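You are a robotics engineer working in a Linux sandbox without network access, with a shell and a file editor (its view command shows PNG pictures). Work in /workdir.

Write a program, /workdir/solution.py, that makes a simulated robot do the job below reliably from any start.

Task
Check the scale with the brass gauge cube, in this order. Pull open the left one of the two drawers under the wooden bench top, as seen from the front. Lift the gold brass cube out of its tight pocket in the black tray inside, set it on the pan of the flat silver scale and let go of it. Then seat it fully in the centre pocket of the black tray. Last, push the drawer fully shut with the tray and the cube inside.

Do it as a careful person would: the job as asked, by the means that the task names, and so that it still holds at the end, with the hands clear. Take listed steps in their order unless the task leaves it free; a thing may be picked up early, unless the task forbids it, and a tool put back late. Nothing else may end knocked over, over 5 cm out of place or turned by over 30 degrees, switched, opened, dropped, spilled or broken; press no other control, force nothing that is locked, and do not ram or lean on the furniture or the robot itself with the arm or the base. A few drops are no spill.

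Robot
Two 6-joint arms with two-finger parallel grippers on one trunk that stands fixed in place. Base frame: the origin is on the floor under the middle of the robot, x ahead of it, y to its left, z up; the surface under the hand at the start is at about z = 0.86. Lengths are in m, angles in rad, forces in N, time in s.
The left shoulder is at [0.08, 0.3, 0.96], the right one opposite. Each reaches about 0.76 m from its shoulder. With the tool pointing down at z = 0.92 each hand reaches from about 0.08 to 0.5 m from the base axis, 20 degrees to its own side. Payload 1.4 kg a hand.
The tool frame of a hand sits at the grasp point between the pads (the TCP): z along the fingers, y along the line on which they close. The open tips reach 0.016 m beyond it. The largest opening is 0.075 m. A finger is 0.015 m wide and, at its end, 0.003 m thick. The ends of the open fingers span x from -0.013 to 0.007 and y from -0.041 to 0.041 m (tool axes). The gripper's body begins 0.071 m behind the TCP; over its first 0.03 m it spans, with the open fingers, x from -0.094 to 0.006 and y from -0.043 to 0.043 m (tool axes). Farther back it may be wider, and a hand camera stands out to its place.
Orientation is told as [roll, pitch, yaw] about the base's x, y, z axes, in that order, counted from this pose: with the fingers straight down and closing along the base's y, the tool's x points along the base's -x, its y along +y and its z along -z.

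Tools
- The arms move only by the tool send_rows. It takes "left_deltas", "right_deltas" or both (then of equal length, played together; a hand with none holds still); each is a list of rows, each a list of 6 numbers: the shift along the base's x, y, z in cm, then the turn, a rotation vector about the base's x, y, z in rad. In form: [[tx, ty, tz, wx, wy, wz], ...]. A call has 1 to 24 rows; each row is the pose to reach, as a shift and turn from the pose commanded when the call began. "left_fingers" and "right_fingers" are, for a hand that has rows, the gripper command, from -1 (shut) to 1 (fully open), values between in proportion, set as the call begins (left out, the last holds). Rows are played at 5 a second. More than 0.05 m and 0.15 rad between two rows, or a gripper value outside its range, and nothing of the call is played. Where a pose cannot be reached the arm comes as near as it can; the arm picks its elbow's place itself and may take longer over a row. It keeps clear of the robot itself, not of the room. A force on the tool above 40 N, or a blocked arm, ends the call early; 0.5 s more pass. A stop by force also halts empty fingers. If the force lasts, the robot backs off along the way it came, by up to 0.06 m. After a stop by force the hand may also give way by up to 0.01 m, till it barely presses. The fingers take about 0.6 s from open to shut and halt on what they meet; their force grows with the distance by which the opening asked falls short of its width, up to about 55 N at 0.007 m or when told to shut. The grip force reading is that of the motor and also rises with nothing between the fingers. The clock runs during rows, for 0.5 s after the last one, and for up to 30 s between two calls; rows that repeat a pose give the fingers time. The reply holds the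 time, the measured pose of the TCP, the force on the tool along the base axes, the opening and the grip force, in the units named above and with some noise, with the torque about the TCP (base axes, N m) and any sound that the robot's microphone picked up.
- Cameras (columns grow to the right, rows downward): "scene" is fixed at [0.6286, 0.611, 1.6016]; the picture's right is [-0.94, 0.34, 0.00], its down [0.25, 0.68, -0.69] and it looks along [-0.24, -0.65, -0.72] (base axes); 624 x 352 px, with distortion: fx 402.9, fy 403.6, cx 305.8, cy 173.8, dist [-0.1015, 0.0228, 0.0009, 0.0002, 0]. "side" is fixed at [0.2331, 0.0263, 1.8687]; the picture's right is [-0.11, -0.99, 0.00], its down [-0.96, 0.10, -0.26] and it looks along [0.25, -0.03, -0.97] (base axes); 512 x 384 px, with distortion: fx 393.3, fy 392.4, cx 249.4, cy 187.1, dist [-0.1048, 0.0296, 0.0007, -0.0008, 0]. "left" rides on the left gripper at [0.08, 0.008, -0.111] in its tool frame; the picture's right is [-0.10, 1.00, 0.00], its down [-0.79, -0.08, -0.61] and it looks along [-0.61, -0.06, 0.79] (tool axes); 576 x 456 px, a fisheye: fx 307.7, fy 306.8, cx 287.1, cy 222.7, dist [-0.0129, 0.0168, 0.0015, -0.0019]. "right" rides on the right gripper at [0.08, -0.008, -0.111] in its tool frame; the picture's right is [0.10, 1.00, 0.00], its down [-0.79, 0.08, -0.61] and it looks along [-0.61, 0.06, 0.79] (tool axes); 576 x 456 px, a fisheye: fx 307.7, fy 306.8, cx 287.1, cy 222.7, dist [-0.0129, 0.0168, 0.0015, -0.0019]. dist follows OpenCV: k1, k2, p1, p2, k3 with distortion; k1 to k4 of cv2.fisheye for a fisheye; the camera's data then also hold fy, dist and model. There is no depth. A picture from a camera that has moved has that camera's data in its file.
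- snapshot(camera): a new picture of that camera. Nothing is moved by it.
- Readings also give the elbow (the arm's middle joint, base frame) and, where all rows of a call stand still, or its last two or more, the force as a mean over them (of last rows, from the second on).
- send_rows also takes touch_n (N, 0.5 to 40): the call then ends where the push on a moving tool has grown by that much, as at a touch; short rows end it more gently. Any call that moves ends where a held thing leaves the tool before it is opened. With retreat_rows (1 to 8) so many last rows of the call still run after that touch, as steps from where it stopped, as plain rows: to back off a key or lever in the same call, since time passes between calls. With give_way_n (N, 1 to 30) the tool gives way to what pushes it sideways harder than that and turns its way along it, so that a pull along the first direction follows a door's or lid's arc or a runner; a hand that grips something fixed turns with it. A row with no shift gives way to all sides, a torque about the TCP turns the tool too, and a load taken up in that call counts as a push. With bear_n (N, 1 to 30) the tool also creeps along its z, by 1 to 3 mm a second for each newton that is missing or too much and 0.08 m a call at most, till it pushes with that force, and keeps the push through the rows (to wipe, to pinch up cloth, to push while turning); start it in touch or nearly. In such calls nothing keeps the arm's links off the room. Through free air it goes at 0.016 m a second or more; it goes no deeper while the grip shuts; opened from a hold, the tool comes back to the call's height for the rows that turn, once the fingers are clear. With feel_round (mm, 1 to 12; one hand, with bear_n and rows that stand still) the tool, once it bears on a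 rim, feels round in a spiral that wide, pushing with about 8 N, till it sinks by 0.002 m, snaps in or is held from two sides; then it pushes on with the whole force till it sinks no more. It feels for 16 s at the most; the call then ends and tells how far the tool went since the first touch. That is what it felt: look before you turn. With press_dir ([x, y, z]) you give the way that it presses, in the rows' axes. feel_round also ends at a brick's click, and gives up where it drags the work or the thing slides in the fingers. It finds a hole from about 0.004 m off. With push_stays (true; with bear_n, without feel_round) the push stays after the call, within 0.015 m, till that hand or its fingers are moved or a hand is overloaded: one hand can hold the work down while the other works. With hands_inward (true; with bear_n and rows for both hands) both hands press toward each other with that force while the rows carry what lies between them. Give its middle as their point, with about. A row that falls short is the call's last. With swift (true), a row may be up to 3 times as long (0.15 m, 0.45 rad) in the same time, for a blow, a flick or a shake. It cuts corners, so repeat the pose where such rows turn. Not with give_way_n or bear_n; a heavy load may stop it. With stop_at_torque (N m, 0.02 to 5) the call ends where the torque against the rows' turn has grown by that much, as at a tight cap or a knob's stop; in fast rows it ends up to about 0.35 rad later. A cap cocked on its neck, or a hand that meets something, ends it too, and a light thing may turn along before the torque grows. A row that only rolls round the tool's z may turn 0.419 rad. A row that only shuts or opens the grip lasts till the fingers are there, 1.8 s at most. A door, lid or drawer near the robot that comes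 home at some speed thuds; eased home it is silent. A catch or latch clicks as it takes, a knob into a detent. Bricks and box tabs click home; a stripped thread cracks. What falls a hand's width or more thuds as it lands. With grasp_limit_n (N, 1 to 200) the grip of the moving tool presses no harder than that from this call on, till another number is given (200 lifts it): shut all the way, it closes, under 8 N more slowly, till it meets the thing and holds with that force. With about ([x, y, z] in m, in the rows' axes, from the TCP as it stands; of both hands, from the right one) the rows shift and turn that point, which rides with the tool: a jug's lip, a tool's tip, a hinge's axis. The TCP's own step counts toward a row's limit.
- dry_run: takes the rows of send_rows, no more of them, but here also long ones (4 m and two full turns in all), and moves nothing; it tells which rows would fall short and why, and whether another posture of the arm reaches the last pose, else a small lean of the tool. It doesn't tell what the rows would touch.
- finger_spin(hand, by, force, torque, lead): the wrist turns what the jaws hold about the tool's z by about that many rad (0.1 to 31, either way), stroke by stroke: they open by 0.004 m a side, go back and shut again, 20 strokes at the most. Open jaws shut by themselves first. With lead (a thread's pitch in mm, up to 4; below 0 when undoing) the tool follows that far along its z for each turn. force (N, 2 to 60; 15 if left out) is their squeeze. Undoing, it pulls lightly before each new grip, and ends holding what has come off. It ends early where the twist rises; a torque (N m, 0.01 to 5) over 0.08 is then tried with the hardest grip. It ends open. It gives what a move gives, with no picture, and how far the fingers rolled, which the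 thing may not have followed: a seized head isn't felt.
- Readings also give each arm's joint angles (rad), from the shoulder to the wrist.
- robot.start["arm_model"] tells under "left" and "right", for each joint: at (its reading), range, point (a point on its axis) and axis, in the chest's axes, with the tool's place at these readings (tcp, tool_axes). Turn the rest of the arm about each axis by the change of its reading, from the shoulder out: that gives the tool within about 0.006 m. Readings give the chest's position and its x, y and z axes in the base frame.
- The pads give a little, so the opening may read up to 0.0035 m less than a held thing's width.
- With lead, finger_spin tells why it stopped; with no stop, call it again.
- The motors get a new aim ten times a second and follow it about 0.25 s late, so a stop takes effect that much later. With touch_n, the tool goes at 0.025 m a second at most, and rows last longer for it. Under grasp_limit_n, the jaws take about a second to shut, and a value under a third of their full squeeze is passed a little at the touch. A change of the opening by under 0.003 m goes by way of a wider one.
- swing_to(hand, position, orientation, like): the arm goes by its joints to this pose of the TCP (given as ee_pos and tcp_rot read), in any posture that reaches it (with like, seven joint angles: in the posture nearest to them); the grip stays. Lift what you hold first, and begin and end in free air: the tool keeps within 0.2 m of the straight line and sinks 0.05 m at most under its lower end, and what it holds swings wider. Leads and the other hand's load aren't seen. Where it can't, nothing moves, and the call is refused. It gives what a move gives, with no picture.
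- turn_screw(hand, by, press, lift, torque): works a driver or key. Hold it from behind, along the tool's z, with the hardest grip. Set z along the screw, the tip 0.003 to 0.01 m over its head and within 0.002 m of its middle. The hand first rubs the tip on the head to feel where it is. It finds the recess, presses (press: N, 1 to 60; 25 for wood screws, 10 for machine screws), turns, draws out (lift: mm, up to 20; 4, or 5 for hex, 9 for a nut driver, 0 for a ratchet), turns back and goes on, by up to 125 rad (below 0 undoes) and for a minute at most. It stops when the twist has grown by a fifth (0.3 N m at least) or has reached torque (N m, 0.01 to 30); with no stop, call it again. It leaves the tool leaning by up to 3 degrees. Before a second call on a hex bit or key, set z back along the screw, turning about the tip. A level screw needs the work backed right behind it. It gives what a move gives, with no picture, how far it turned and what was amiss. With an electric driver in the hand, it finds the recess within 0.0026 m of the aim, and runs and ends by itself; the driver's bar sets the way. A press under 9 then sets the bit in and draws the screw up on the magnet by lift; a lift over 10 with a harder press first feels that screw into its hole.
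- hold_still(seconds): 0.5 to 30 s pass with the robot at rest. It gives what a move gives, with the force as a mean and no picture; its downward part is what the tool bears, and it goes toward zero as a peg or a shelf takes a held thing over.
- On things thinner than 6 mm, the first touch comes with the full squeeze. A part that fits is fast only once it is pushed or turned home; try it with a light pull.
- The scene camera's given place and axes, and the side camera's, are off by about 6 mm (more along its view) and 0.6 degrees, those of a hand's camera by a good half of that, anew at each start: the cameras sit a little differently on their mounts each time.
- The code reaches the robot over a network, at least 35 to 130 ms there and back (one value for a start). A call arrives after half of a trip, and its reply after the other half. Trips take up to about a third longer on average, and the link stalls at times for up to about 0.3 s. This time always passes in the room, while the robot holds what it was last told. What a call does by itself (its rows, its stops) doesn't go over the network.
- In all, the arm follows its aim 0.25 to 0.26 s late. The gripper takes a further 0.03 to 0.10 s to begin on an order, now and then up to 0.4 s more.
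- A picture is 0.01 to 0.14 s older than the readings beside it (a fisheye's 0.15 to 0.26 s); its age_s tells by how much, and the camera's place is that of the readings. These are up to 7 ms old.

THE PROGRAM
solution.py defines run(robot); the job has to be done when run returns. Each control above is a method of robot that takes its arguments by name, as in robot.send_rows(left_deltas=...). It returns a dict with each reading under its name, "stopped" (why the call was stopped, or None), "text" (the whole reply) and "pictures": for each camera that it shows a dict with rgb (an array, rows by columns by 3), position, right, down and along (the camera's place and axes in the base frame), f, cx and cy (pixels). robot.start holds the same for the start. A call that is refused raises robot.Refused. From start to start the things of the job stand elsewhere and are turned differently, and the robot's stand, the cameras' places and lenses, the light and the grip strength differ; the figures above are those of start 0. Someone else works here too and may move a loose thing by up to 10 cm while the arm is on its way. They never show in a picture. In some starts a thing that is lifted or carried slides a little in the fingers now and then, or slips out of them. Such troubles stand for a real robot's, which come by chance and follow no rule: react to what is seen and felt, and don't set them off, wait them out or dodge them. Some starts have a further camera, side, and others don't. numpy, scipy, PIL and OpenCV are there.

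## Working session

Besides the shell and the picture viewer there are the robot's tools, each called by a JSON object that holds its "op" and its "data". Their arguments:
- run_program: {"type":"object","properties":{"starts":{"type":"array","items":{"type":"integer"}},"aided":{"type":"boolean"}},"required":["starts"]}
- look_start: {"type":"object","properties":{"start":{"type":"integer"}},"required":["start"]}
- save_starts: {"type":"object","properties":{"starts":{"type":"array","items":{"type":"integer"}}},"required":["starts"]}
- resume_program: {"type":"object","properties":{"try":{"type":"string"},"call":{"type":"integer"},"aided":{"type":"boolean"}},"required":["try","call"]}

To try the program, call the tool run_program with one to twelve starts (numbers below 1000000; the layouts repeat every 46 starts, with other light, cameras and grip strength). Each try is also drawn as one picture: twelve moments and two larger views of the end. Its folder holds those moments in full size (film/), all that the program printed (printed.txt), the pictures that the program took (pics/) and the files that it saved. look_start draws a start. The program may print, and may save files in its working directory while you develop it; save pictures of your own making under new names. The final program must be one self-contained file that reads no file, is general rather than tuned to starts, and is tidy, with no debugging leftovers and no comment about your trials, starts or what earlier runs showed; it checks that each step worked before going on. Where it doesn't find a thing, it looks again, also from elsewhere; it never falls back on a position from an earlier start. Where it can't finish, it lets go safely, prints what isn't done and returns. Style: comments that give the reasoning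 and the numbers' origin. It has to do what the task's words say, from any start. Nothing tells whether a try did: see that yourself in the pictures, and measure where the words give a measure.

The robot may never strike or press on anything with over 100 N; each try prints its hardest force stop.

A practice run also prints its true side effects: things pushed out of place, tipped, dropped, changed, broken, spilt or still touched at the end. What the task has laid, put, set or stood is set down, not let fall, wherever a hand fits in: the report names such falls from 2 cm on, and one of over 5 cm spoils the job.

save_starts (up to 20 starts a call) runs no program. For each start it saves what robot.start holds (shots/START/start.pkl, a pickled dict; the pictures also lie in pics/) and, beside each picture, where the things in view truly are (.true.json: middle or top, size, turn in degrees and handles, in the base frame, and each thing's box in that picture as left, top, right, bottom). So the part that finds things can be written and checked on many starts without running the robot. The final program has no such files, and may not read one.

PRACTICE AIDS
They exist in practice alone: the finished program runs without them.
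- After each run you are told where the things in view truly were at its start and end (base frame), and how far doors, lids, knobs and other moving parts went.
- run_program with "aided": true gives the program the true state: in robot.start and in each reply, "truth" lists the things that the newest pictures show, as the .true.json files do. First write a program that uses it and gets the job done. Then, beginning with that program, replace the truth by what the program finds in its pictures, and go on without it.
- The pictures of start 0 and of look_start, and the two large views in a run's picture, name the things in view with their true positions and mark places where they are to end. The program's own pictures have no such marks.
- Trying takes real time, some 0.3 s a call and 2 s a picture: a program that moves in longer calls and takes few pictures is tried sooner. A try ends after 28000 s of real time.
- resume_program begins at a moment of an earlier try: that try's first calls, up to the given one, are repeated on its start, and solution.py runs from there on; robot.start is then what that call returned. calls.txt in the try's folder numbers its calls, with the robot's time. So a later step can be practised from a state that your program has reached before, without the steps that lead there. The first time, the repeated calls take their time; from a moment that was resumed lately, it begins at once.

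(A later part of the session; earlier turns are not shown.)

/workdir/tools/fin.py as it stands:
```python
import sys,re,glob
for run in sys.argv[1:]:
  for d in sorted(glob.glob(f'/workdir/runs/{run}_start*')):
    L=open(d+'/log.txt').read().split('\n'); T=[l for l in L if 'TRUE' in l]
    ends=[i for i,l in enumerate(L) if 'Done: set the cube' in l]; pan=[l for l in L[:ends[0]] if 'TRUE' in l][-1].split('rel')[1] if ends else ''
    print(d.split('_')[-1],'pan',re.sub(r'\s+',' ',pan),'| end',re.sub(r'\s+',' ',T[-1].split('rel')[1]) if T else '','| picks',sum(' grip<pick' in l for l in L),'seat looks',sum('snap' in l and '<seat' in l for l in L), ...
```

{"op": "run_program", "data": {"starts": [1,16,6,9,19,27,29,15], "aided": true}}

```text
start 1: the program ran to its end; ended at 315 s after 189 calls; force stops 0; side effects: none; picture: runs/027_start1/film.png
truly, at the start (base frame, m): left inspection bench drawer middle [0.869, 0.034, 0.737], slid to 0.0 (shut 0.0, open 0.445); parts scale pan top [0.818, -0.15, 0.878], turned -90.0 degrees; parts scale tare button middle [0.714, -0.205, 0.879], slid to -0.0 (shut 0.0, open 0.002)
truly, at the end (base frame, m): left inspection bench drawer middle [0.869, 0.034, 0.737], slid to -0.0 (shut 0.0, open 0.445); brass cube middle [0.835, -0.096, 0.727], turned -92.0 degrees; parts scale pan top [0.818, -0.15, 0.878], turned -90.0 degrees; black sample tray middle centre pocket top [0.836, -0.095, 0.715], turned -92.0 degrees
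truly, parts that move: left inspection bench drawer slides from 0 (shut) to 445 (open) mm: 0 at the start, 0 to 395.7 on the way, -0 at the end; parts scale tare button slides from 0 (shut) to 2 (open) mm: -0 at the start, -0 to -0 on the way, -0 at the end; press ram slides from 0 (shut) to 38 (open) mm: -0 at the start, -0 to -0 on the way, -0 at the end; right inspection bench drawer slides from 0 (shut) to 445 (open) mm: 0 at the start, 0 to 0 on the way, 0 at the end
#188 Done: shut the drawer.

start 16: the program ran to its end; ended at 381 s after 212 calls; force stops 0; side effects: none; picture: runs/027_start16/film.png
truly, at the start (base frame, m): left inspection bench drawer middle [0.819, 0.184, 0.737], slid to 0.0 (shut 0.0, open 0.445); parts scale pan top [0.768, 0.0, 0.878], turned -90.0 degrees; hand brush middle [0.68, -0.43, 0.899], turned -87.0 degrees; parts scale tare button middle [0.664, -0.055, 0.879], slid to -0.0 (shut 0.0, open 0.002)
truly, at the end (base frame, m): left inspection bench drawer middle [0.819, 0.184, 0.737], slid to -0.0 (shut 0.0, open 0.445); brass cube middle [0.917, 0.037, 0.727], turned 91.0 degrees; parts scale pan top [0.768, 0.0, 0.878], turned -90.0 degrees
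truly, parts that move: left inspection bench drawer slides from 0 (shut) to 445 (open) mm: 0 at the start, 0 to 438.7 on the way, -0 at the end; parts scale tare button slides from 0 (shut) to 2 (open) mm: -0 at the start, -0 to -0 on the way, -0 at the end; press ram slides from 0 (shut) to 38 (open) mm: -0 at the start, -0 to -0 on the way, -0 at the end; press lever turns from 0 (shut) to 90 (open) degrees: -0 at the start, -0 to -0 on the way, -0 at the end
#25 Setback: the tray has been moved.
#211 Done: shut the drawer.

start 6: the program ran to its end; ended at 238 s after 146 calls; force stops 0; side effects: none; picture: runs/027_start6/film.png
truly, at the start (base frame, m): left inspection bench drawer middle [0.869, 0.034, 0.737], slid to 0.0 (shut 0.0, open 0.445); parts scale pan top [0.818, -0.15, 0.878], turned -90.0 degrees
truly, at the end (base frame, m): left inspection bench drawer middle [0.869, 0.034, 0.737], slid to -0.0 (shut 0.0, open 0.445); parts scale pan top [0.818, -0.15, 0.878], turned -90.0 degrees
truly, parts that move: left inspection bench drawer slides from 0 (shut) to 445 (open) mm: 0 at the start, 0 to 421 on the way, -0 at the end; parts scale tare button slides from 0 (shut) to 2 (open) mm: -0 at the start, -0 to -0 on the way, -0 at the end; press ram slides from 0 (shut) to 38 (open) mm: -0 at the start, -0 to -0 on the way, -0 at the end; press lever turns from 0 (shut) to 90 (open) degrees: -0 at the start, -0 to -0 on the way, -0 at the end
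#145 Done: shut the drawer.

start 9: the program ran to its end; ended at 221 s after 137 calls; force stops 0; side effects: none; picture: runs/027_start9/film.png
truly, at the start (base frame, m): left inspection bench drawer middle [0.851, -0.167, 0.737], slid to 0.0 (shut 0.0, open 0.445); parts scale pan top [0.684, -0.26, 0.878], turned -135.0 degrees; parts scale tare button middle [0.572, -0.226, 0.879], slid to -0.0 (shut 0.0, open 0.002); hand brush middle [0.318, -0.502, 0.899], turned -132.0 degrees
truly, at the end (base frame, m): left inspection bench drawer middle [0.851, -0.167, 0.737], slid to -0.0 (shut 0.0, open 0.445); parts scale pan top [0.684, -0.26, 0.878], turned -135.0 degrees; hand brush middle [0.318, -0.502, 0.899], turned -132.0 degrees; inspection card middle [0.537, -0.636, 0.86], turned -131.0 degrees; right inspection bench drawer middle [0.35, -0.667, 0.737], slid to 0.0 (shut 0.0, open 0.445); microfibre cloth middle [0.131, -0.812, 0.863]
truly, parts that move: left inspection bench drawer slides from 0 (shut) to 445 (open) mm: 0 at the start, 0 to 424.4 on the way, -0 at the end; parts scale tare button slides from 0 (shut) to 2 (open) mm: -0 at the start, -0 to -0 on the way, -0 at the end; right inspection bench drawer slides from 0 (shut) to 445 (open) mm: 0 at the start, 0 to 0 on the way, 0 at the end; press ram slides from 0 (shut) to 38 (open) mm: -0 at the start, -0 to -0 on the way, -0 at the end; press lever turns from 0 (shut) to 90 (open) degrees: -0 at the start, -0 to -0 on the way, -0 at the end
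#72 Setback: the cube has slipped out of the fingers.
#78 Setback: the cube is not where it was.
#136 Done: shut the drawer.

start 19: the program ran to its end; ended at 512 s after 303 calls; force stops 0; side effects: none; picture: runs/027_start19/film.png
truly, at the start (base frame, m): left inspection bench drawer middle [0.819, -0.016, 0.737], slid to 0.0 (shut 0.0, open 0.445); parts scale pan top [0.768, -0.2, 0.878], turned -90.0 degrees; parts scale tare button middle [0.664, -0.255, 0.879], slid to -0.0 (shut 0.0, open 0.002)
truly, at the end (base frame, m): left inspection bench drawer middle [0.819, -0.016, 0.737], slid to -0.0 (shut 0.0, open 0.445); brass cube middle [0.797, -0.251, 0.727], turned 92.0 degrees; parts scale pan top [0.768, -0.2, 0.878], turned -90.0 degrees
truly, parts that move: left inspection bench drawer slides from 0 (shut) to 445 (open) mm: 0 at the start, 0 to 330 on the way, -0 at the end; parts scale tare button slides from 0 (shut) to 2 (open) mm: -0 at the start, -0 to -0 on the way, -0 at the end; press ram slides from 0 (shut) to 38 (open) mm: -0 at the start, -0 to -0 on the way, -0 at the end; press lever turns from 0 (shut) to 90 (open) degrees: -0 at the start, -0 to -0 on the way, -0 at the end
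#40 Setback: the cube has slipped out of the fingers.
#94 Setback: the cube has slipped out of the fingers.
#252 Setback: the tray has been moved.
#271 Setback: the tray has been moved.
#273 Setback: the tray has been moved.
#302 Done: shut the drawer.

start 27: the program ran to its end; ended at 195 s after 110 calls; force stops 0; side effects: none; picture: runs/027_start27/film.png
truly, at the start (base frame, m): left inspection bench drawer middle [0.816, -0.131, 0.737], slid to 0.0 (shut 0.0, open 0.445); parts scale pan top [0.649, -0.225, 0.878], turned -135.0 degrees; parts scale tare button middle [0.537, -0.19, 0.879], slid to -0.0 (shut 0.0, open 0.002); hand brush middle [0.283, -0.467, 0.899], turned -132.0 degrees; parts scale middle [0.636, -0.212, 0.869], turned -135.0 degrees
truly, at the end (base frame, m): left inspection bench drawer middle [0.816, -0.131, 0.737], slid to -0.0 (shut 0.0, open 0.445); parts scale pan top [0.649, -0.225, 0.878], turned -135.0 degrees; hand brush middle [0.283, -0.467, 0.899], turned -132.0 degrees; inspection card middle [0.502, -0.601, 0.86], turned -131.0 degrees; right inspection bench drawer middle [0.315, -0.632, 0.737], slid to 0.0 (shut 0.0, open 0.445); reject dish middle [0.431, -0.757, 0.881], turned -135.0 degrees; microfibre cloth middle [0.096, -0.777, 0.863]
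truly, parts that move: left inspection bench drawer slides from 0 (shut) to 445 (open) mm: 0 at the start, 0 to 416.2 on the way, -0 at the end; parts scale tare button slides from 0 (shut) to 2 (open) mm: -0 at the start, -0 to -0 on the way, -0 at the end; right inspection bench drawer slides from 0 (shut) to 445 (open) mm: 0 at the start, 0 to 0 on the way, 0 at the end; press ram slides from 0 (shut) to 38 (open) mm: -0 at the start, -0 to -0 on the way, -0 at the end; press lever turns from 0 (shut) to 90 (open) degrees: -0 at the start, -0 to -0 on the way, -0 at the end
#109 Done: shut the drawer.

start 29: the program ran to its end; ended at 482 s after 288 calls; force stops 0; side effects: none; picture: runs/027_start29/film.png
truly, at the start (base frame, m): left inspection bench drawer middle [0.78, -0.237, 0.737], slid to 0.0 (shut 0.0, open 0.445); parts scale pan top [0.614, -0.331, 0.878], turned -135.0 degrees; parts scale tare button middle [0.501, -0.296, 0.879], slid to -0.0 (shut 0.0, open 0.002); parts scale middle [0.601, -0.318, 0.869], turned -135.0 degrees; hand brush middle [0.247, -0.573, 0.899], turned -132.0 degrees
truly, at the end (base frame, m): left inspection bench drawer middle [0.78, -0.237, 0.737], slid to -0.0 (shut 0.0, open 0.445); brass cube middle [0.755, -0.442, 0.727], turned -137.0 degrees; parts scale pan top [0.614, -0.331, 0.878], turned -135.0 degrees; hand brush middle [0.247, -0.573, 0.899], turned -132.0 degrees; parts scale tare button middle [0.501, -0.296, 0.879], slid to -0.0 (shut 0.0, open 0.002); inspection card middle [0.467, -0.707, 0.86], turned -131.0 degrees; parts scale middle [0.601, -0.318, 0.869], turned -135.0 degrees
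truly, parts that move: left inspection bench drawer slides from 0 (shut) to 445 (open) mm: 0 at the start, 0 to 379.9 on the way, -0 at the end; parts scale tare button slides from 0 (shut) to 2 (open) mm: -0 at the start, -0 to -0 on the way, -0 at the end; press ram slides from 0 (shut) to 38 (open) mm: -0 at the start, -0 to -0 on the way, -0 at the end; press lever turns from 0 (shut) to 90 (open) degrees: -0 at the start, -0 to -0 on the way, -0 at the end
#287 Done: shut the drawer.

start 15: the program ran to its end; ended at 253 s after 138 calls; force stops 2, the hardest at 44 N; side effects: none; picture: runs/027_start15/film.png
truly, at the start (base frame, m): left inspection bench drawer middle [0.886, -0.131, 0.737], slid to 0.0 (shut 0.0, open 0.445); parts scale pan top [0.72, -0.225, 0.878], turned -135.0 degrees; hand brush middle [0.353, -0.467, 0.899], turned -132.0 degrees; parts scale tare button middle [0.607, -0.19, 0.879], slid to -0.0 (shut 0.0, open 0.002)
truly, at the end (base frame, m): left inspection bench drawer middle [0.886, -0.131, 0.737], slid to -0.0 (shut 0.0, open 0.445); brass cube middle [0.905, -0.346, 0.727], turned -45.0 degrees; parts scale pan top [0.72, -0.225, 0.878], turned -135.0 degrees; hand brush middle [0.353, -0.467, 0.899], turned -132.0 degrees; microfibre cloth middle [0.166, -0.777, 0.863]; right inspection bench drawer middle [0.386, -0.632, 0.737], slid to 0.0 (shut 0.0, open 0.445); inspection card middle [0.573, -0.601, 0.86], turned -131.0 degrees
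truly, parts that move: left inspection bench drawer slides from 0 (shut) to 445 (open) mm: 0 at the start, 0 to 445 on the way, -0 at the end; parts scale tare button slides from 0 (shut) to 2 (open) mm: -0 at the start, -0 to -0 on the way, -0 at the end; right inspection bench drawer slides from 0 (shut) to 445 (open) mm: 0 at the start, 0 to 0 on the way, 0 at the end; press ram slides from 0 (shut) to 38 (open) mm: -0 at the start, -0 to -0 on the way, -0 at the end; press lever turns from 0 (shut) to 90 (open) degrees: -0 at the start, -0 to -0 on the way, -0 at the end
#30 Setback: the fingers missed the drawer's rim.
#137 Done: shut the drawer.
```

```bash
cd /workdir; ls; ls src tools runs; cp -r src src_v7; wc -l src/*.py; python tools/fin.py 027
```

```text
build.sh
final.py
pics
runs
shots
solution.py
src
src_v1
src_v2
src_v3
src_v4
src_v5
src_v6
start0
tools
runs:
004_start1
005_start1
006_start2
007_start6
008_start0
008_start15
008_start20
008_start7
009_start10
009_start11
009_start2
009_start3
009_start4
009_start5
010_start11
010_start15
010_start28
011_start2
012_start11
012_start2
012_start3
012_start5
013_start2
013_start3
014_start0
014_start11
014_start15
014_start2
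014_start28
014_start3
014_start5
014_start7
015_start5
015_start7
016_start7
017_start7
018_start7
019_start7
020_start7
021_start0
022_start0
023_start0
023_start10
023_start15
023_start18
023_start2
023_start20
023_start3
023_start4
024_start1
024_start10
024_start14
024_start15
024_start16
024_start2
024_start20
024_start23
025_start1
025_start16
025_start19
025_start23
025_start27
025_start29
025_start6
025_start9
026_start29
027_start1
027_start15
027_start16
027_start19
027_start27
027_start29
027_start6
027_start9

src:
10_geometry.py
20_world.py
30_vision.py
35_finding.py
36_bench.py
40_arm.py
50_room.py
60_motion.py
70_plan.py
72_transfer.py
80_job.py
90_run.py

tools:
cam.py
cubeset.py
cubeset2.py
devlog.py
ed.py
ev.py
exp.sh
explib.py
fin.py
kin.py
lay.py
lib.py
mkset.py
mont.py
ov.py
plot.py
rel.py
resume.py
seatset.py
sh.py
st.py
t_bench.py
t_cube.py
t_cube2.py
t_cube3.py
t_err.py
t_handle.py
t_lead.py
t_plan.py
t_reg.py
t_scale.py
t_tray.py
truth.py
wire.py
   92 src/10_geometry.py
   28 src/20_world.py
  271 src/30_vision.py
  108 src/35_finding.py
   96 src/36_bench.py
   82 src/40_arm.py
  137 src/50_room.py
  243 src/60_motion.py
  109 src/70_plan.py
  104 src/72_transfer.py
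  450 src/80_job.py
   18 src/90_run.py
 1738 total
start1 pan ease<set_down TRUE cube  | end ease<seat TRUE cube  | picks 4 seat looks 4 slides 0
start15 pan ease<set_down TRUE cube  | end ease<seat TRUE cube  | picks 2 seat looks 4 slides 2
start16 pan ease<set_down TRUE cube  | end ease<seat TRUE cube  | picks 4 seat looks 4 slides 2
start19 pan ease<set_down TRUE cube  | end ease<seat TRUE cube  | picks 8 seat looks 10 slides 0
start27 pan ease<set_down TRUE cube  | end ease<seat TRUE cube  | picks 2 seat looks 4 slides 0
start29 pan ease<set_down TRUE cube  | end ease<seat TRUE cube  | picks 6 seat looks 12 slides 3
start6 pan ease<set_down TRUE cube  | end ease<seat TRUE cube  | picks 3 seat looks 4 slides 0
start9 pan ease<set_down TRUE cube  | end ease<seat TRUE cube  | picks 3 seat looks 4 slides 0
```

```bash
cd /workdir; cat src/80_job.py src/90_run.py
```

```text
# ---------------------------------------------------------------------------
# The job
# ---------------------------------------------------------------------------

LEAST_HELD_GAP = 0.018   # the pads give 0.0035 m; under this the cube is not between them
LEAST_EYE_HEIGHT = 0.03  # over a surface; from lower down it is seen too flat to measure on


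class Job:
    def __init__(self, robot):
        self.robot, self.room = robot, Room()
        self.arms = [Arm(robot, side, self.room) for side in SIGN]
        self.holder = None  # the arm that holds the cube
        self.held = None    # and the cube's pose in that tool's frame
        self.last_site = TRAY_TOP * UP  # where the cube was last seen or handled
        self.missed = []    # arm and heading of the grips that have failed in a row

    def persist(self, step, tries):
        """Run a step until it reports success, getting clear after each setback."""
        last = "it was not confirmed"
        for _ in range(tries):
            try:
                if step():
                    return
            except Trouble as trouble:
                last = trouble
                print(f"Setback: {trouble}.")
                self.get_clear()
        raise Trouble(last)

    def get_clear(self):
        if self.holder is not None and self.holder.gap < LEAST_HELD_GAP:
            self.last_site, self.holder = self.holder.tool.p, None
        self.room.cube = None
        for arm in self.arms:
            if not arm.parked and self.room.clearance(arm, arm.joints, arm.gap) < 0.03:
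                if arm is not self.holder:
                    arm.grip(WORK_GAP)
                arm.withdraw(0.05)

    def let_go(self):
        """Put down what is held, right where it is, and fold the arms away."""
        arm = self.holder
        if arm is not None:
            arm.press(-UP, 3, 0.3)
            arm.grip(WORK_GAP, 6)
            self.holder = None
            arm.withdraw(0.08)
        for arm in self.arms:
            arm.park()

    # ----- Looking -----

    def look(self, arm):
        view = arm.look()
        if arm is self.holder:
            self.check_hold()
            self.follow_slip(view)
            view.hide((view.tool @ self.held).place(corners([-CUBE / 2] * 3, [CUBE / 2] * 3)), 4)
        return view

    def follow_slip(self, view):
        """Note where the cube now sits in the fingers.  Between the pads it can only pivot."""
        cube = find_cube(view, view.tool @ self.held, 0.035, (DEG, 5 * DEG, DEG))
        if cube is not None:
            self.note_hold(view.tool, cube)

    def note_hold(self, tool, cube):
        held = tool.inverse() @ cube
        self.held = Pose(held.p, pointing(0, grip_tilt(held)).T)

    def check_hold(self):
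        if self.holder.gap < LEAST_HELD_GAP:
            raise Trouble("the cube has slipped out of the fingers")

    def spot_cube(self, view, guess, span, lean, doubt, yaws=(0,)):
        """The pose of the standing cube, if it shows within span of guess.
        doubt is how well the view's height is known."""
        cube = find_cube(view, guess, span, lean, yaws)
        if cube is None:
            return None
        # Its range follows from its size and from the height it stands at: weigh the two.
        sight, error = unit(cube.p - view.eye), 0.02 * np.linalg.norm(cube.p - view.eye)
        above = cube.p[2] - CUBE / 2 - self.room.stand_near(guess.p).footing(cube.p)
        self.last_site = cube.p
        return cube.shifted(-sight * above * sight[2] / (sight[2] ** 2 + (doubt / error) ** 2))

    def locate(self, arm, view, stand, seen):
        """Note where the tray or the scale was seen, measured from the bench's own edges."""
        room, from_tool = self.room, view.tool.inverse() @ seen
        register_level(view, seen, stand.top)
        register_top(view)
        if stand is room.tray:
            # If the tray is elsewhere than it was, the whole drawer may have slid.
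            slid = 0 if stand.pose is None else (view.tool @ from_tool).p[0] - stand.pose.p[0]
            room.opening = register_drawer(view, [room.opening, room.opening - slid])
        stand.put(view.tool @ from_tool)
        arm.adopt(view.tool)

    def survey(self, target, range_, tilt):
        """Look at target from some way off, with the better placed arm, for the tray or the
        scale and for the cube.  Gives the view."""
        room, stand = self.room, self.room.stand_near(target)
        (_, pose), arm = min(((vantage(arm, target, range_, tilt * DEG), arm)
                              for arm in ([self.holder] if self.holder else self.arms)),
                             key=lambda offer: offer[0][0] + 0.3 * offer[1].parked)
        arm.other.park()
        arm.travel(arm.reading(pose), None if self.holder else FULL_GAP, self.holder is not None)
        view = self.look(arm)
        seen = stand.find(view, upright([*target[:2], stand.top]) if stand.lost else stand.pose, 0.22)
        if seen is not None:
            self.locate(arm, view, stand, seen)
        if self.holder is None and room.cube is None:
            room.cube = self.spot_cube(view, upright([*target[:2], stand.foot + CUBE / 2]), 0.45,
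                                       (DEG, DEG, 15 * DEG), 0.02 if seen is None else 0.002,
                                       (0, 30, 60))
        return view

    def find_missing(self):
        """Look from one place after another until the tray, the scale and the cube are known."""
        room = self.room
        middle = (PANEL_BACK - room.opening) / 2 + 0.02
        lookouts = {  # x and y of the target, range, tilt
            room.tray: [(middle, -0.08, 0.38, 10), (middle, 0.15, 0.38, 25), (middle, -0.2, 0.3, 0),
                        (0.02, -0.1, 0.35, 45), (0.02, 0.15, 0.35, 45)],
            room.scale: [(0.13, -0.1, 0.33, 35), (0.13, 0.2, 0.42, 40), (0.13, -0.4, 0.42, 40)]}
        for stand, places in lookouts.items():
            for x, y, range_, tilt in places:
                if stand.lost:
                    self.survey(np.array([x, y, stand.top]), range_, tilt)
            if stand.lost:
                raise Trouble(f"the {stand.name} does not show")
        # A lost cube is looked for ever further from where it was last, at spots not yet seen.
        spots = room.open_spots()
        for _ in range(10):
            if room.cube or self.holder or not len(spots):
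                break
            target = spots[np.argmin(np.linalg.norm((spots - self.last_site) * [1, 1, 0.2], axis=1))]
            view = self.survey(target, 0.33, 15 if target[2] < SLAB_BOTTOM else 35)
            seen = (room.in_sight(view.eye, spots) & (sample(view.free, view.project(spots)) > 0)
                    & (np.linalg.norm(spots - view.eye, axis=1) < 0.5) & (spots[:, 2] == target[2]))
            spots = spots[~seen & (np.linalg.norm(spots - target, axis=1) > 0.06)]
        if not (room.cube or self.holder):
            raise Trouble("the cube does not show")

    def take_bearings(self, arm, near, arrived=False):
        """Look, at work near this place, and set the arm's reckoning right by the tray or the
        scale.  Gives the view, and how well its height is known."""
        view, stand = self.look(arm), self.room.stand_near(near)
        away = np.linalg.norm(near - stand.pose.p)
        # Once the hand is low beside it, the tray is seen too flat and small to improve on that.
        if (view.eye[2] - stand.top < LEAST_EYE_HEIGHT or (away > 0.1 and not arrived)
                or not self.room.in_sight(view.eye, stand.pose.p)):
            return view, 0.005
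        seen = stand.find(view, stand.pose, 0.14 if arrived else 0)
        if seen is None:
            if arrived and away < 0.1:
                stand.lost = True
                raise Trouble(f"the {stand.name} is not where it was")
            return view, 0.01
        bench = squared(seen, stand.pose) @ stand.pose.inverse()
        drift = bench.local(view.tool.p) - view.tool.p
        if np.linalg.norm(drift[:2]) > 0.025 or abs(bench.yaw) > 8 * DEG:  # too much for the readings
            self.locate(arm, view, stand, seen)
            raise Trouble(f"the {stand.name} has been moved")
        view.refer_to(bench)
        arm.adopt(view.tool)
        return view, 0.001 + 0.03 * away  # 2 degrees of lean

    # ----- The drawer -----

    def survey_bench(self):
        """Find the bench's front and, along it, the drawer next to its left end."""
        left = self.arms[0]
        bench = register_roughly(View(self.robot.snapshot(camera="scene")["pictures"]["scene"]))
        for arm in self.arms:
            if arm.pose.p[2] < 1:
                arm.line(arm.aim.shifted(0.12 * UP), step=0.04)
        for swivel in np.array([0, 25, -25, -50]) * DEG:
            heading = swivel + (bench.yaw if bench else 0)
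            left.travel(left.within_reach(Pose(np.array([0.3, 0.3, 1.08]), pointing(heading, 45 * DEG))))
            view = left.look()
            view.refer_to(view.tool @ left.pose.inverse() @ (bench or ORIGIN))
            # The fixed camera knows the front's line better than a hand's does.
            front = bench or register_roughly(view)
            if front and register_left_end(view) and register_handle(view, 0.12):
                # The handle lies where the line of sight to it meets the front.
                reckoned = front.inverse() @ left.pose @ view.tool.inverse()
                eye, handle = reckoned.place([view.eye, HANDLE_HEIGHT * UP])
                along = eye[1] + (handle[1] - eye[1]) * eye[0] / (eye[0] - handle[0])
                for arm in self.arms:
                    arm.bench = front @ upright(along * LEFTWARD)
                return
        raise Trouble("the bench's left drawer does not show")

    def sight_handle(self, arm, span):
        """Set the arm's reckoning right by the drawer's front; gives the shift along that."""
        view, was = arm.look(), arm.tool
        if not (register_front(view) and register_handle(view, span)):
            raise Trouble("the handle does not show")
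        arm.adopt(view.tool)
        return was.p[1] - view.tool.p[1]

    def face_handle(self):
        """Bring the better placed hand in front of the handle; gives it and its way out."""
        for _ in range(4):
            (_, way), arm = max(((plan_pull(arm), arm) for arm in self.arms), key=lambda x: x[0][0])
            if not way:
                break
            arm.other.park()
            arm.travel(arm.reading(way[0].shifted(-0.1 * way[0].R[:, 2])), HANDLE_GAP)
            aside = self.sight_handle(arm, 0.15)
            other = arm.other.bench  # that arm has errors of its own, but needs the handle's place
            arm.other.bench = other @ upright(other.local(arm.bench.p) * LEFTWARD)
            if abs(aside) < 0.03:
                return arm, way
        raise Trouble("the handle is out of reach")

    def open_drawer(self):
        room = self.room
        if room.opening > 0.02:  # left ajar by an earlier pull; the handle is found with it shut
            self.shut_drawer()
        self.survey_bench()
        arm, way = self.face_handle()
        inward, outward = way[0].R[:, 2], -arm.bench.R[:, 0]
        try:
            arm.settle(arm.reading(way[0].shifted(-0.05 * inward)), 0.004)
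            self.sight_handle(arm, 0.012)
            arm.settle(arm.reading(way[0].shifted(-0.03 * inward)), 0.004)
            arm.settle(arm.reading(way[0]), 0.004, step=0.005)
            arm.grip(0, 8, grasp_limit_n=20)
            if not 0.007 < arm.gap < 0.02:  # the bar is 0.012 m thick
                raise Trouble("the fingers missed the handle")
            start = arm.pose.p
            arm.adopt(Pose(way[0].p, arm.tool.R))
            if arm.follow([arm.reading(pose) for pose in way[:2] + way[2:-2:2] + way[-2:]]):
                arm.haul(arm.pose.p + outward * (arm.tool.p[0] - way[-1].p[0]))
            # The soft wrist stretches, so the drawer trails the reading by about a centimetre.
            room.slide_to(max((arm.pose.p - start) @ outward - 0.01, 0))
            if arm.gap < 0.007 or room.opening < 0.2:
                raise Trouble("the drawer did not come out with the hand")
        finally:
            arm.grip(0.035)
            arm.line(arm.aim.shifted(-0.05 * arm.aim.R[:, 2]))
        return True

    def slide_drawer(self, to):
        """Move the open drawer by its rim."""
        room = self.room
        (cost, way), arm = min(((plan_slide(arm, to), arm) for arm in self.arms),
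                               key=lambda x: x[0][0])
        if cost > OUT_OF_THE_QUESTION:
            raise Trouble("the drawer's rim is out of reach")
        arm.other.park()
        arm.travel(arm.reading(way[0]), FULL_GAP)
        try:
            arm.settle(arm.reading(way[1].shifted(-0.008 * UP)), 0.004)
            arm.grip(0, 8, grasp_limit_n=30)
            if not 0.002 < arm.gap < 0.025:  # the walls are 0.004 m thick, the panel 0.02 m
                raise Trouble("the fingers missed the drawer's rim")
            start, inward = arm.pose.p, arm.bench.R[:, 0]
            arm.haul(start + (room.opening - to) * inward)
            room.slide_to(room.opening + (start - arm.pose.p) @ inward)
        finally:
            arm.grip(FULL_GAP)
            arm.line(arm.aim.shifted(0.06 * UP))

    def shut_drawer(self):
        room = self.room
        for opening in room.opening * np.linspace(1, 0.5, 6):
            # Reckon with the drawer standing 0.015 m further out than is thought.
            (cost, way), arm = min(((plan_push(arm, opening + 0.015), arm) for arm in self.arms),
                                   key=lambda x: x[0][0] + 0.3 * x[1].parked)
            if cost < 12:
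                break
        else:
            raise Trouble("the drawer's front is out of reach")
        if opening < room.opening:
            self.slide_drawer(opening - 0.02)
        arm.other.park()
        inward, home = arm.bench.R[:, 0], way[-1]
        way[-1] = home.shifted(-0.03 * FORWARD)
        arm.travel(arm.reading(way[0]), 0.0)
        arm.clicks = 0
        arm.line(*map(arm.reading, way[1:]))
        # The last stretch goes by force, so that the drawer comes home without being rammed.
        for _ in range(2):
            if not arm.clicks:
                arm.press(inward, 12)
        arm.press(inward, 3)  # the catch takes a few millimetres before the end
        room.slide_to(0.0 if arm.clicks else max(home.p[0] - arm.tool.p[0], 0))
        arm.line(arm.pose.shifted(-0.1 * inward))
        if not arm.clicks:
            raise Trouble("the drawer's catch was not heard to take")
        return True

    # ----- The cube -----

    def best_grip(self, weighed):
        """(cost, arm, heading, tilt) of the grip that suits what is to follow."""
        room, cube = self.room, self.room.cube
        # Outside the tray the jaws may close somewhat askew: they square the cube up.
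        in_tray = distance(room.tray.pose.local(cube.p), TRAY) < 0
        skews = np.zeros(1) if in_tray else np.arange(-24, 25, 8) * DEG
        here = Sites(room, [cube @ upright((0, 0, 0), skew) for skew in skews])
        costs = here.taking(destinations(room, weighed)) + (skews[:, None, None] / (5 * DEG)) ** 2
        costs += np.reshape([0.3 * arm.parked for arm in self.arms], (2, 1, 1, 1))
        for arm, heading in self.missed:
            costs[self.arms.index(arm), abs(wrapped(here.headings - heading)) < 30 * DEG] += 8
        index, skew, face, tilt = cheapest(costs)
        return costs.min(), self.arms[index], here.headings[skew, face], TILTS[tilt]

    def make_room(self, weighed):
        """Move the drawer if the work is much easier at another opening."""
        room = self.room
        now, costs = room.opening, {}
        # The arms disagree by a centimetre; the hopeful one at worst ends with a light touch.
        widest = max(widest_opening(arm.bench) for arm in self.arms) + 0.008
        for opening in (now, widest, now - 0.05, now - 0.1):
            room.slide_to(opening)
            costs[opening] = self.best_grip(weighed)[0] + 5 * (opening != now)
        room.slide_to(now)
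        best = min(costs, key=costs.get)
        if abs(best - now) > 0.012:
            self.slide_drawer(best)
            room.cube, room.tray.lost = None, True
            self.find_missing()

    def pick(self, weighed):
        room = self.room
        cost, arm, heading, tilt = self.best_grip(weighed)
        if cost > 12:
            self.make_room(weighed)
            cost, arm, heading, tilt = self.best_grip(weighed)
        if cost > OUT_OF_THE_QUESTION:
            raise Trouble("no grip on the cube is within reach")
        self.missed.append((arm, heading))
        cube, room.cube = squared(room.cube, upright((0, 0, 0), heading)), None
        goal = Pose(*gripping(cube.p, heading, tilt))
        skew, planned = wrapped(heading - cube.yaw), cube.yaw
        arm.other.park()
        arm.travel(arm.reading(goal.shifted(STAND_OFF * backing(goal.R))), WORK_GAP)
        for count, back in enumerate((0.06, 0.025, 0, 0, 0)):
            view, doubt = self.take_bearings(arm, cube.p, count == 0)
            foot = cube.p - CUBE / 2 * UP
            if view.eye[2] > foot[2] + LEAST_EYE_HEIGHT and room.in_sight(view.eye, foot):
                # Flat views tell the cube's turn badly; only steeper ones may change the heading.
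                steep = tilt < 38 * DEG
                seen = self.spot_cube(view, cube, 0.05, (DEG, DEG, (12 if steep else 4) * DEG), doubt)
                if seen is None:
                    raise Trouble("the cube is not where it was")
                cube = upright(seen.p, seen.yaw if steep else planned)
                if abs(wrapped(cube.yaw - planned)) > 20 * DEG:
                    raise Trouble("the cube has been turned")
            goal = Pose(*gripping(cube.p, cube.yaw + skew, tilt))
            goal = arm.reading(goal.shifted(back * backing(goal.R)))
            if not back and np.linalg.norm(goal.p - arm.pose.p) < 0.004:
                break
            if not arm.settle(goal, 0.003 + back / 10):
                raise Trouble("the hand was stopped on its way to the cube")
        arm.grip(0, 8, grasp_limit_n=40)
        if not LEAST_HELD_GAP < arm.gap < CUBE + 0.003:
            raise Trouble("the fingers did not close squarely on the cube")
        self.holder, self.missed = arm, []
        self.note_hold(arm.tool, upright(cube.p, cube.yaw + skew))
        arm.lift(0.008)  # out of its pocket, if it is in one
        arm.nudge(arm.pose.shifted(0.02 * UP))
        self.check_hold()
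        arm.withdraw(0.045)
        self.look(arm)

    def carrying(self, cube):
        """The holder's reading at which the held cube has this pose."""
        return self.holder.reading(cube @ self.held.inverse())

    def land(self, cube):
        """Bring the held cube to this pose by eye, looking from ever nearer, until it bears."""
        arm, back = self.holder, backing((cube @ self.held.inverse()).R)
        arm.travel(self.carrying(cube.shifted(STAND_OFF * back)), loaded=True)
        for count, offset in enumerate((0.05 * back, 0.025 * UP, 0.01 * UP)):
            self.take_bearings(arm, cube.p, count == 0)
            if not arm.settle(self.carrying(cube.shifted(offset)), 0.003 if count else 0.006):
                raise Trouble("the hand was stopped on its way with the cube")
        arm.press(-UP, 4)

    def release(self, back):
        """Let go, back off by so much, and look from there."""
        self.check_hold()
        arm, self.holder = self.holder, None
        self.last_site = (arm.tool @ self.held).p
        arm.grip(WORK_GAP, 6)
        arm.lift(0.01)  # the fingertips may have sunk onto the surface, and must not drag it
        arm.withdraw(back)
        return self.take_bearings(arm, self.last_site)

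    def seat(self, place, slant):
        """Put the held cube into the pocket; tells whether it is then seen to sit there.
        Its play, 0.0015 m, is less than the arm can be steered to.  So one corner of the cube
        goes in first, and slides into a corner of the pocket; let go there, it rocks flat."""
        arm = self.holder
        side = min((1, -1), key=lambda side: strain(
            arm, *(part[None] for part in tipped(place, slant, side) @ self.held.inverse()), WORK_GAP))
        home, signs = tipped(place, slant, side), np.array([-np.sign(slant), side, 0])
        self.land(home.shifted(-0.0065 * place.R @ signs))  # 0.008 m from either wall
        # The slide aims 0.005 m too far, for the errors of sight; the loose tray gives way.
        goal = self.carrying(home.shifted(0.005 * place.R @ signs)).p
        ways = arm.bench.R @ place.R * signs
        for _ in range(6):
            missing = np.clip((goal - arm.pose.p) @ ways, 0, 0.008)
            if missing.max() < 0.001 or not arm.line(arm.aim.shifted(ways @ missing), step=0.003):
                break
        # A lean shows best from near by, but not from too low down.
        view, doubt = self.release(0.02 + 0.04 * abs(grip_tilt(self.held) + slant))
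        self.room.cube = None
        seated = doubt < 0.005 and is_seated(view, place)
        arm.withdraw(0.06)
        return seated

    def on_pan(self):
        cube = self.room.scale.pose.local(self.room.cube.p)
        return np.all(abs(cube - PAN_MIDDLE)[:2] < PAN_SIZE / 2 - CUBE / 2) and cube[2] > 0

    def set_down(self, weighed):
        """Set the held cube down at the best next site; tells whether it is at its goal."""
        room, arm = self.room, self.holder
        onward = destinations(room, weighed)
        costs = [sites.setting(self.arms.index(arm), grip_tilt(self.held)) for sites in onward]
        choice = np.argmin([cost.min() for cost in costs])
        sites, (site, face, tilt) = onward[choice], cheapest(costs[choice])
        if costs[choice].min() > OUT_OF_THE_QUESTION:
            raise Trouble("no place to set the cube down is within reach")
        place = upright(sites.cubes[site].p, sites.headings[site, face])
        slant = TILTS[tilt] - grip_tilt(self.held)
        if sites.exact:
            return self.seat(place, slant)
        self.land(tipped(place, slant))
        view, doubt = self.release(0.09)
        room.cube = self.spot_cube(view, place, 0.04, (DEG, DEG, 4 * DEG), doubt)
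        self.find_missing()
        return not weighed and self.on_pan()

    def move_cube(self, weighed):
        """Take the cube one leg on, to the pan or, once it is weighed, to the centre pocket.
        Tells whether it is seen to stand there, with the hand clear."""
        self.find_missing()
        if self.holder is None:
            self.pick(weighed)
        return self.set_down(weighed)


def run(robot):
    job = Job(robot)
    steps = [("open the left drawer", job.open_drawer, 4),
             ("set the cube on the scale", lambda: job.move_cube(weighed=False), 12),
             ("seat the cube in the centre pocket", lambda: job.move_cube(weighed=True), 16),
             ("shut the drawer", job.shut_drawer, 3)]
    try:
        while steps:
            job.persist(*steps[0][1:])
            print(f"Done: {steps.pop(0)[0]}.")
    except Trouble as trouble:
        print(f"Not done, since {trouble}: " + "; ".join(step[0] for step in steps) + ".")
    try:
        job.let_go()
    except Trouble as trouble:
        print(f"The arms are not folded away: {trouble}.")
```

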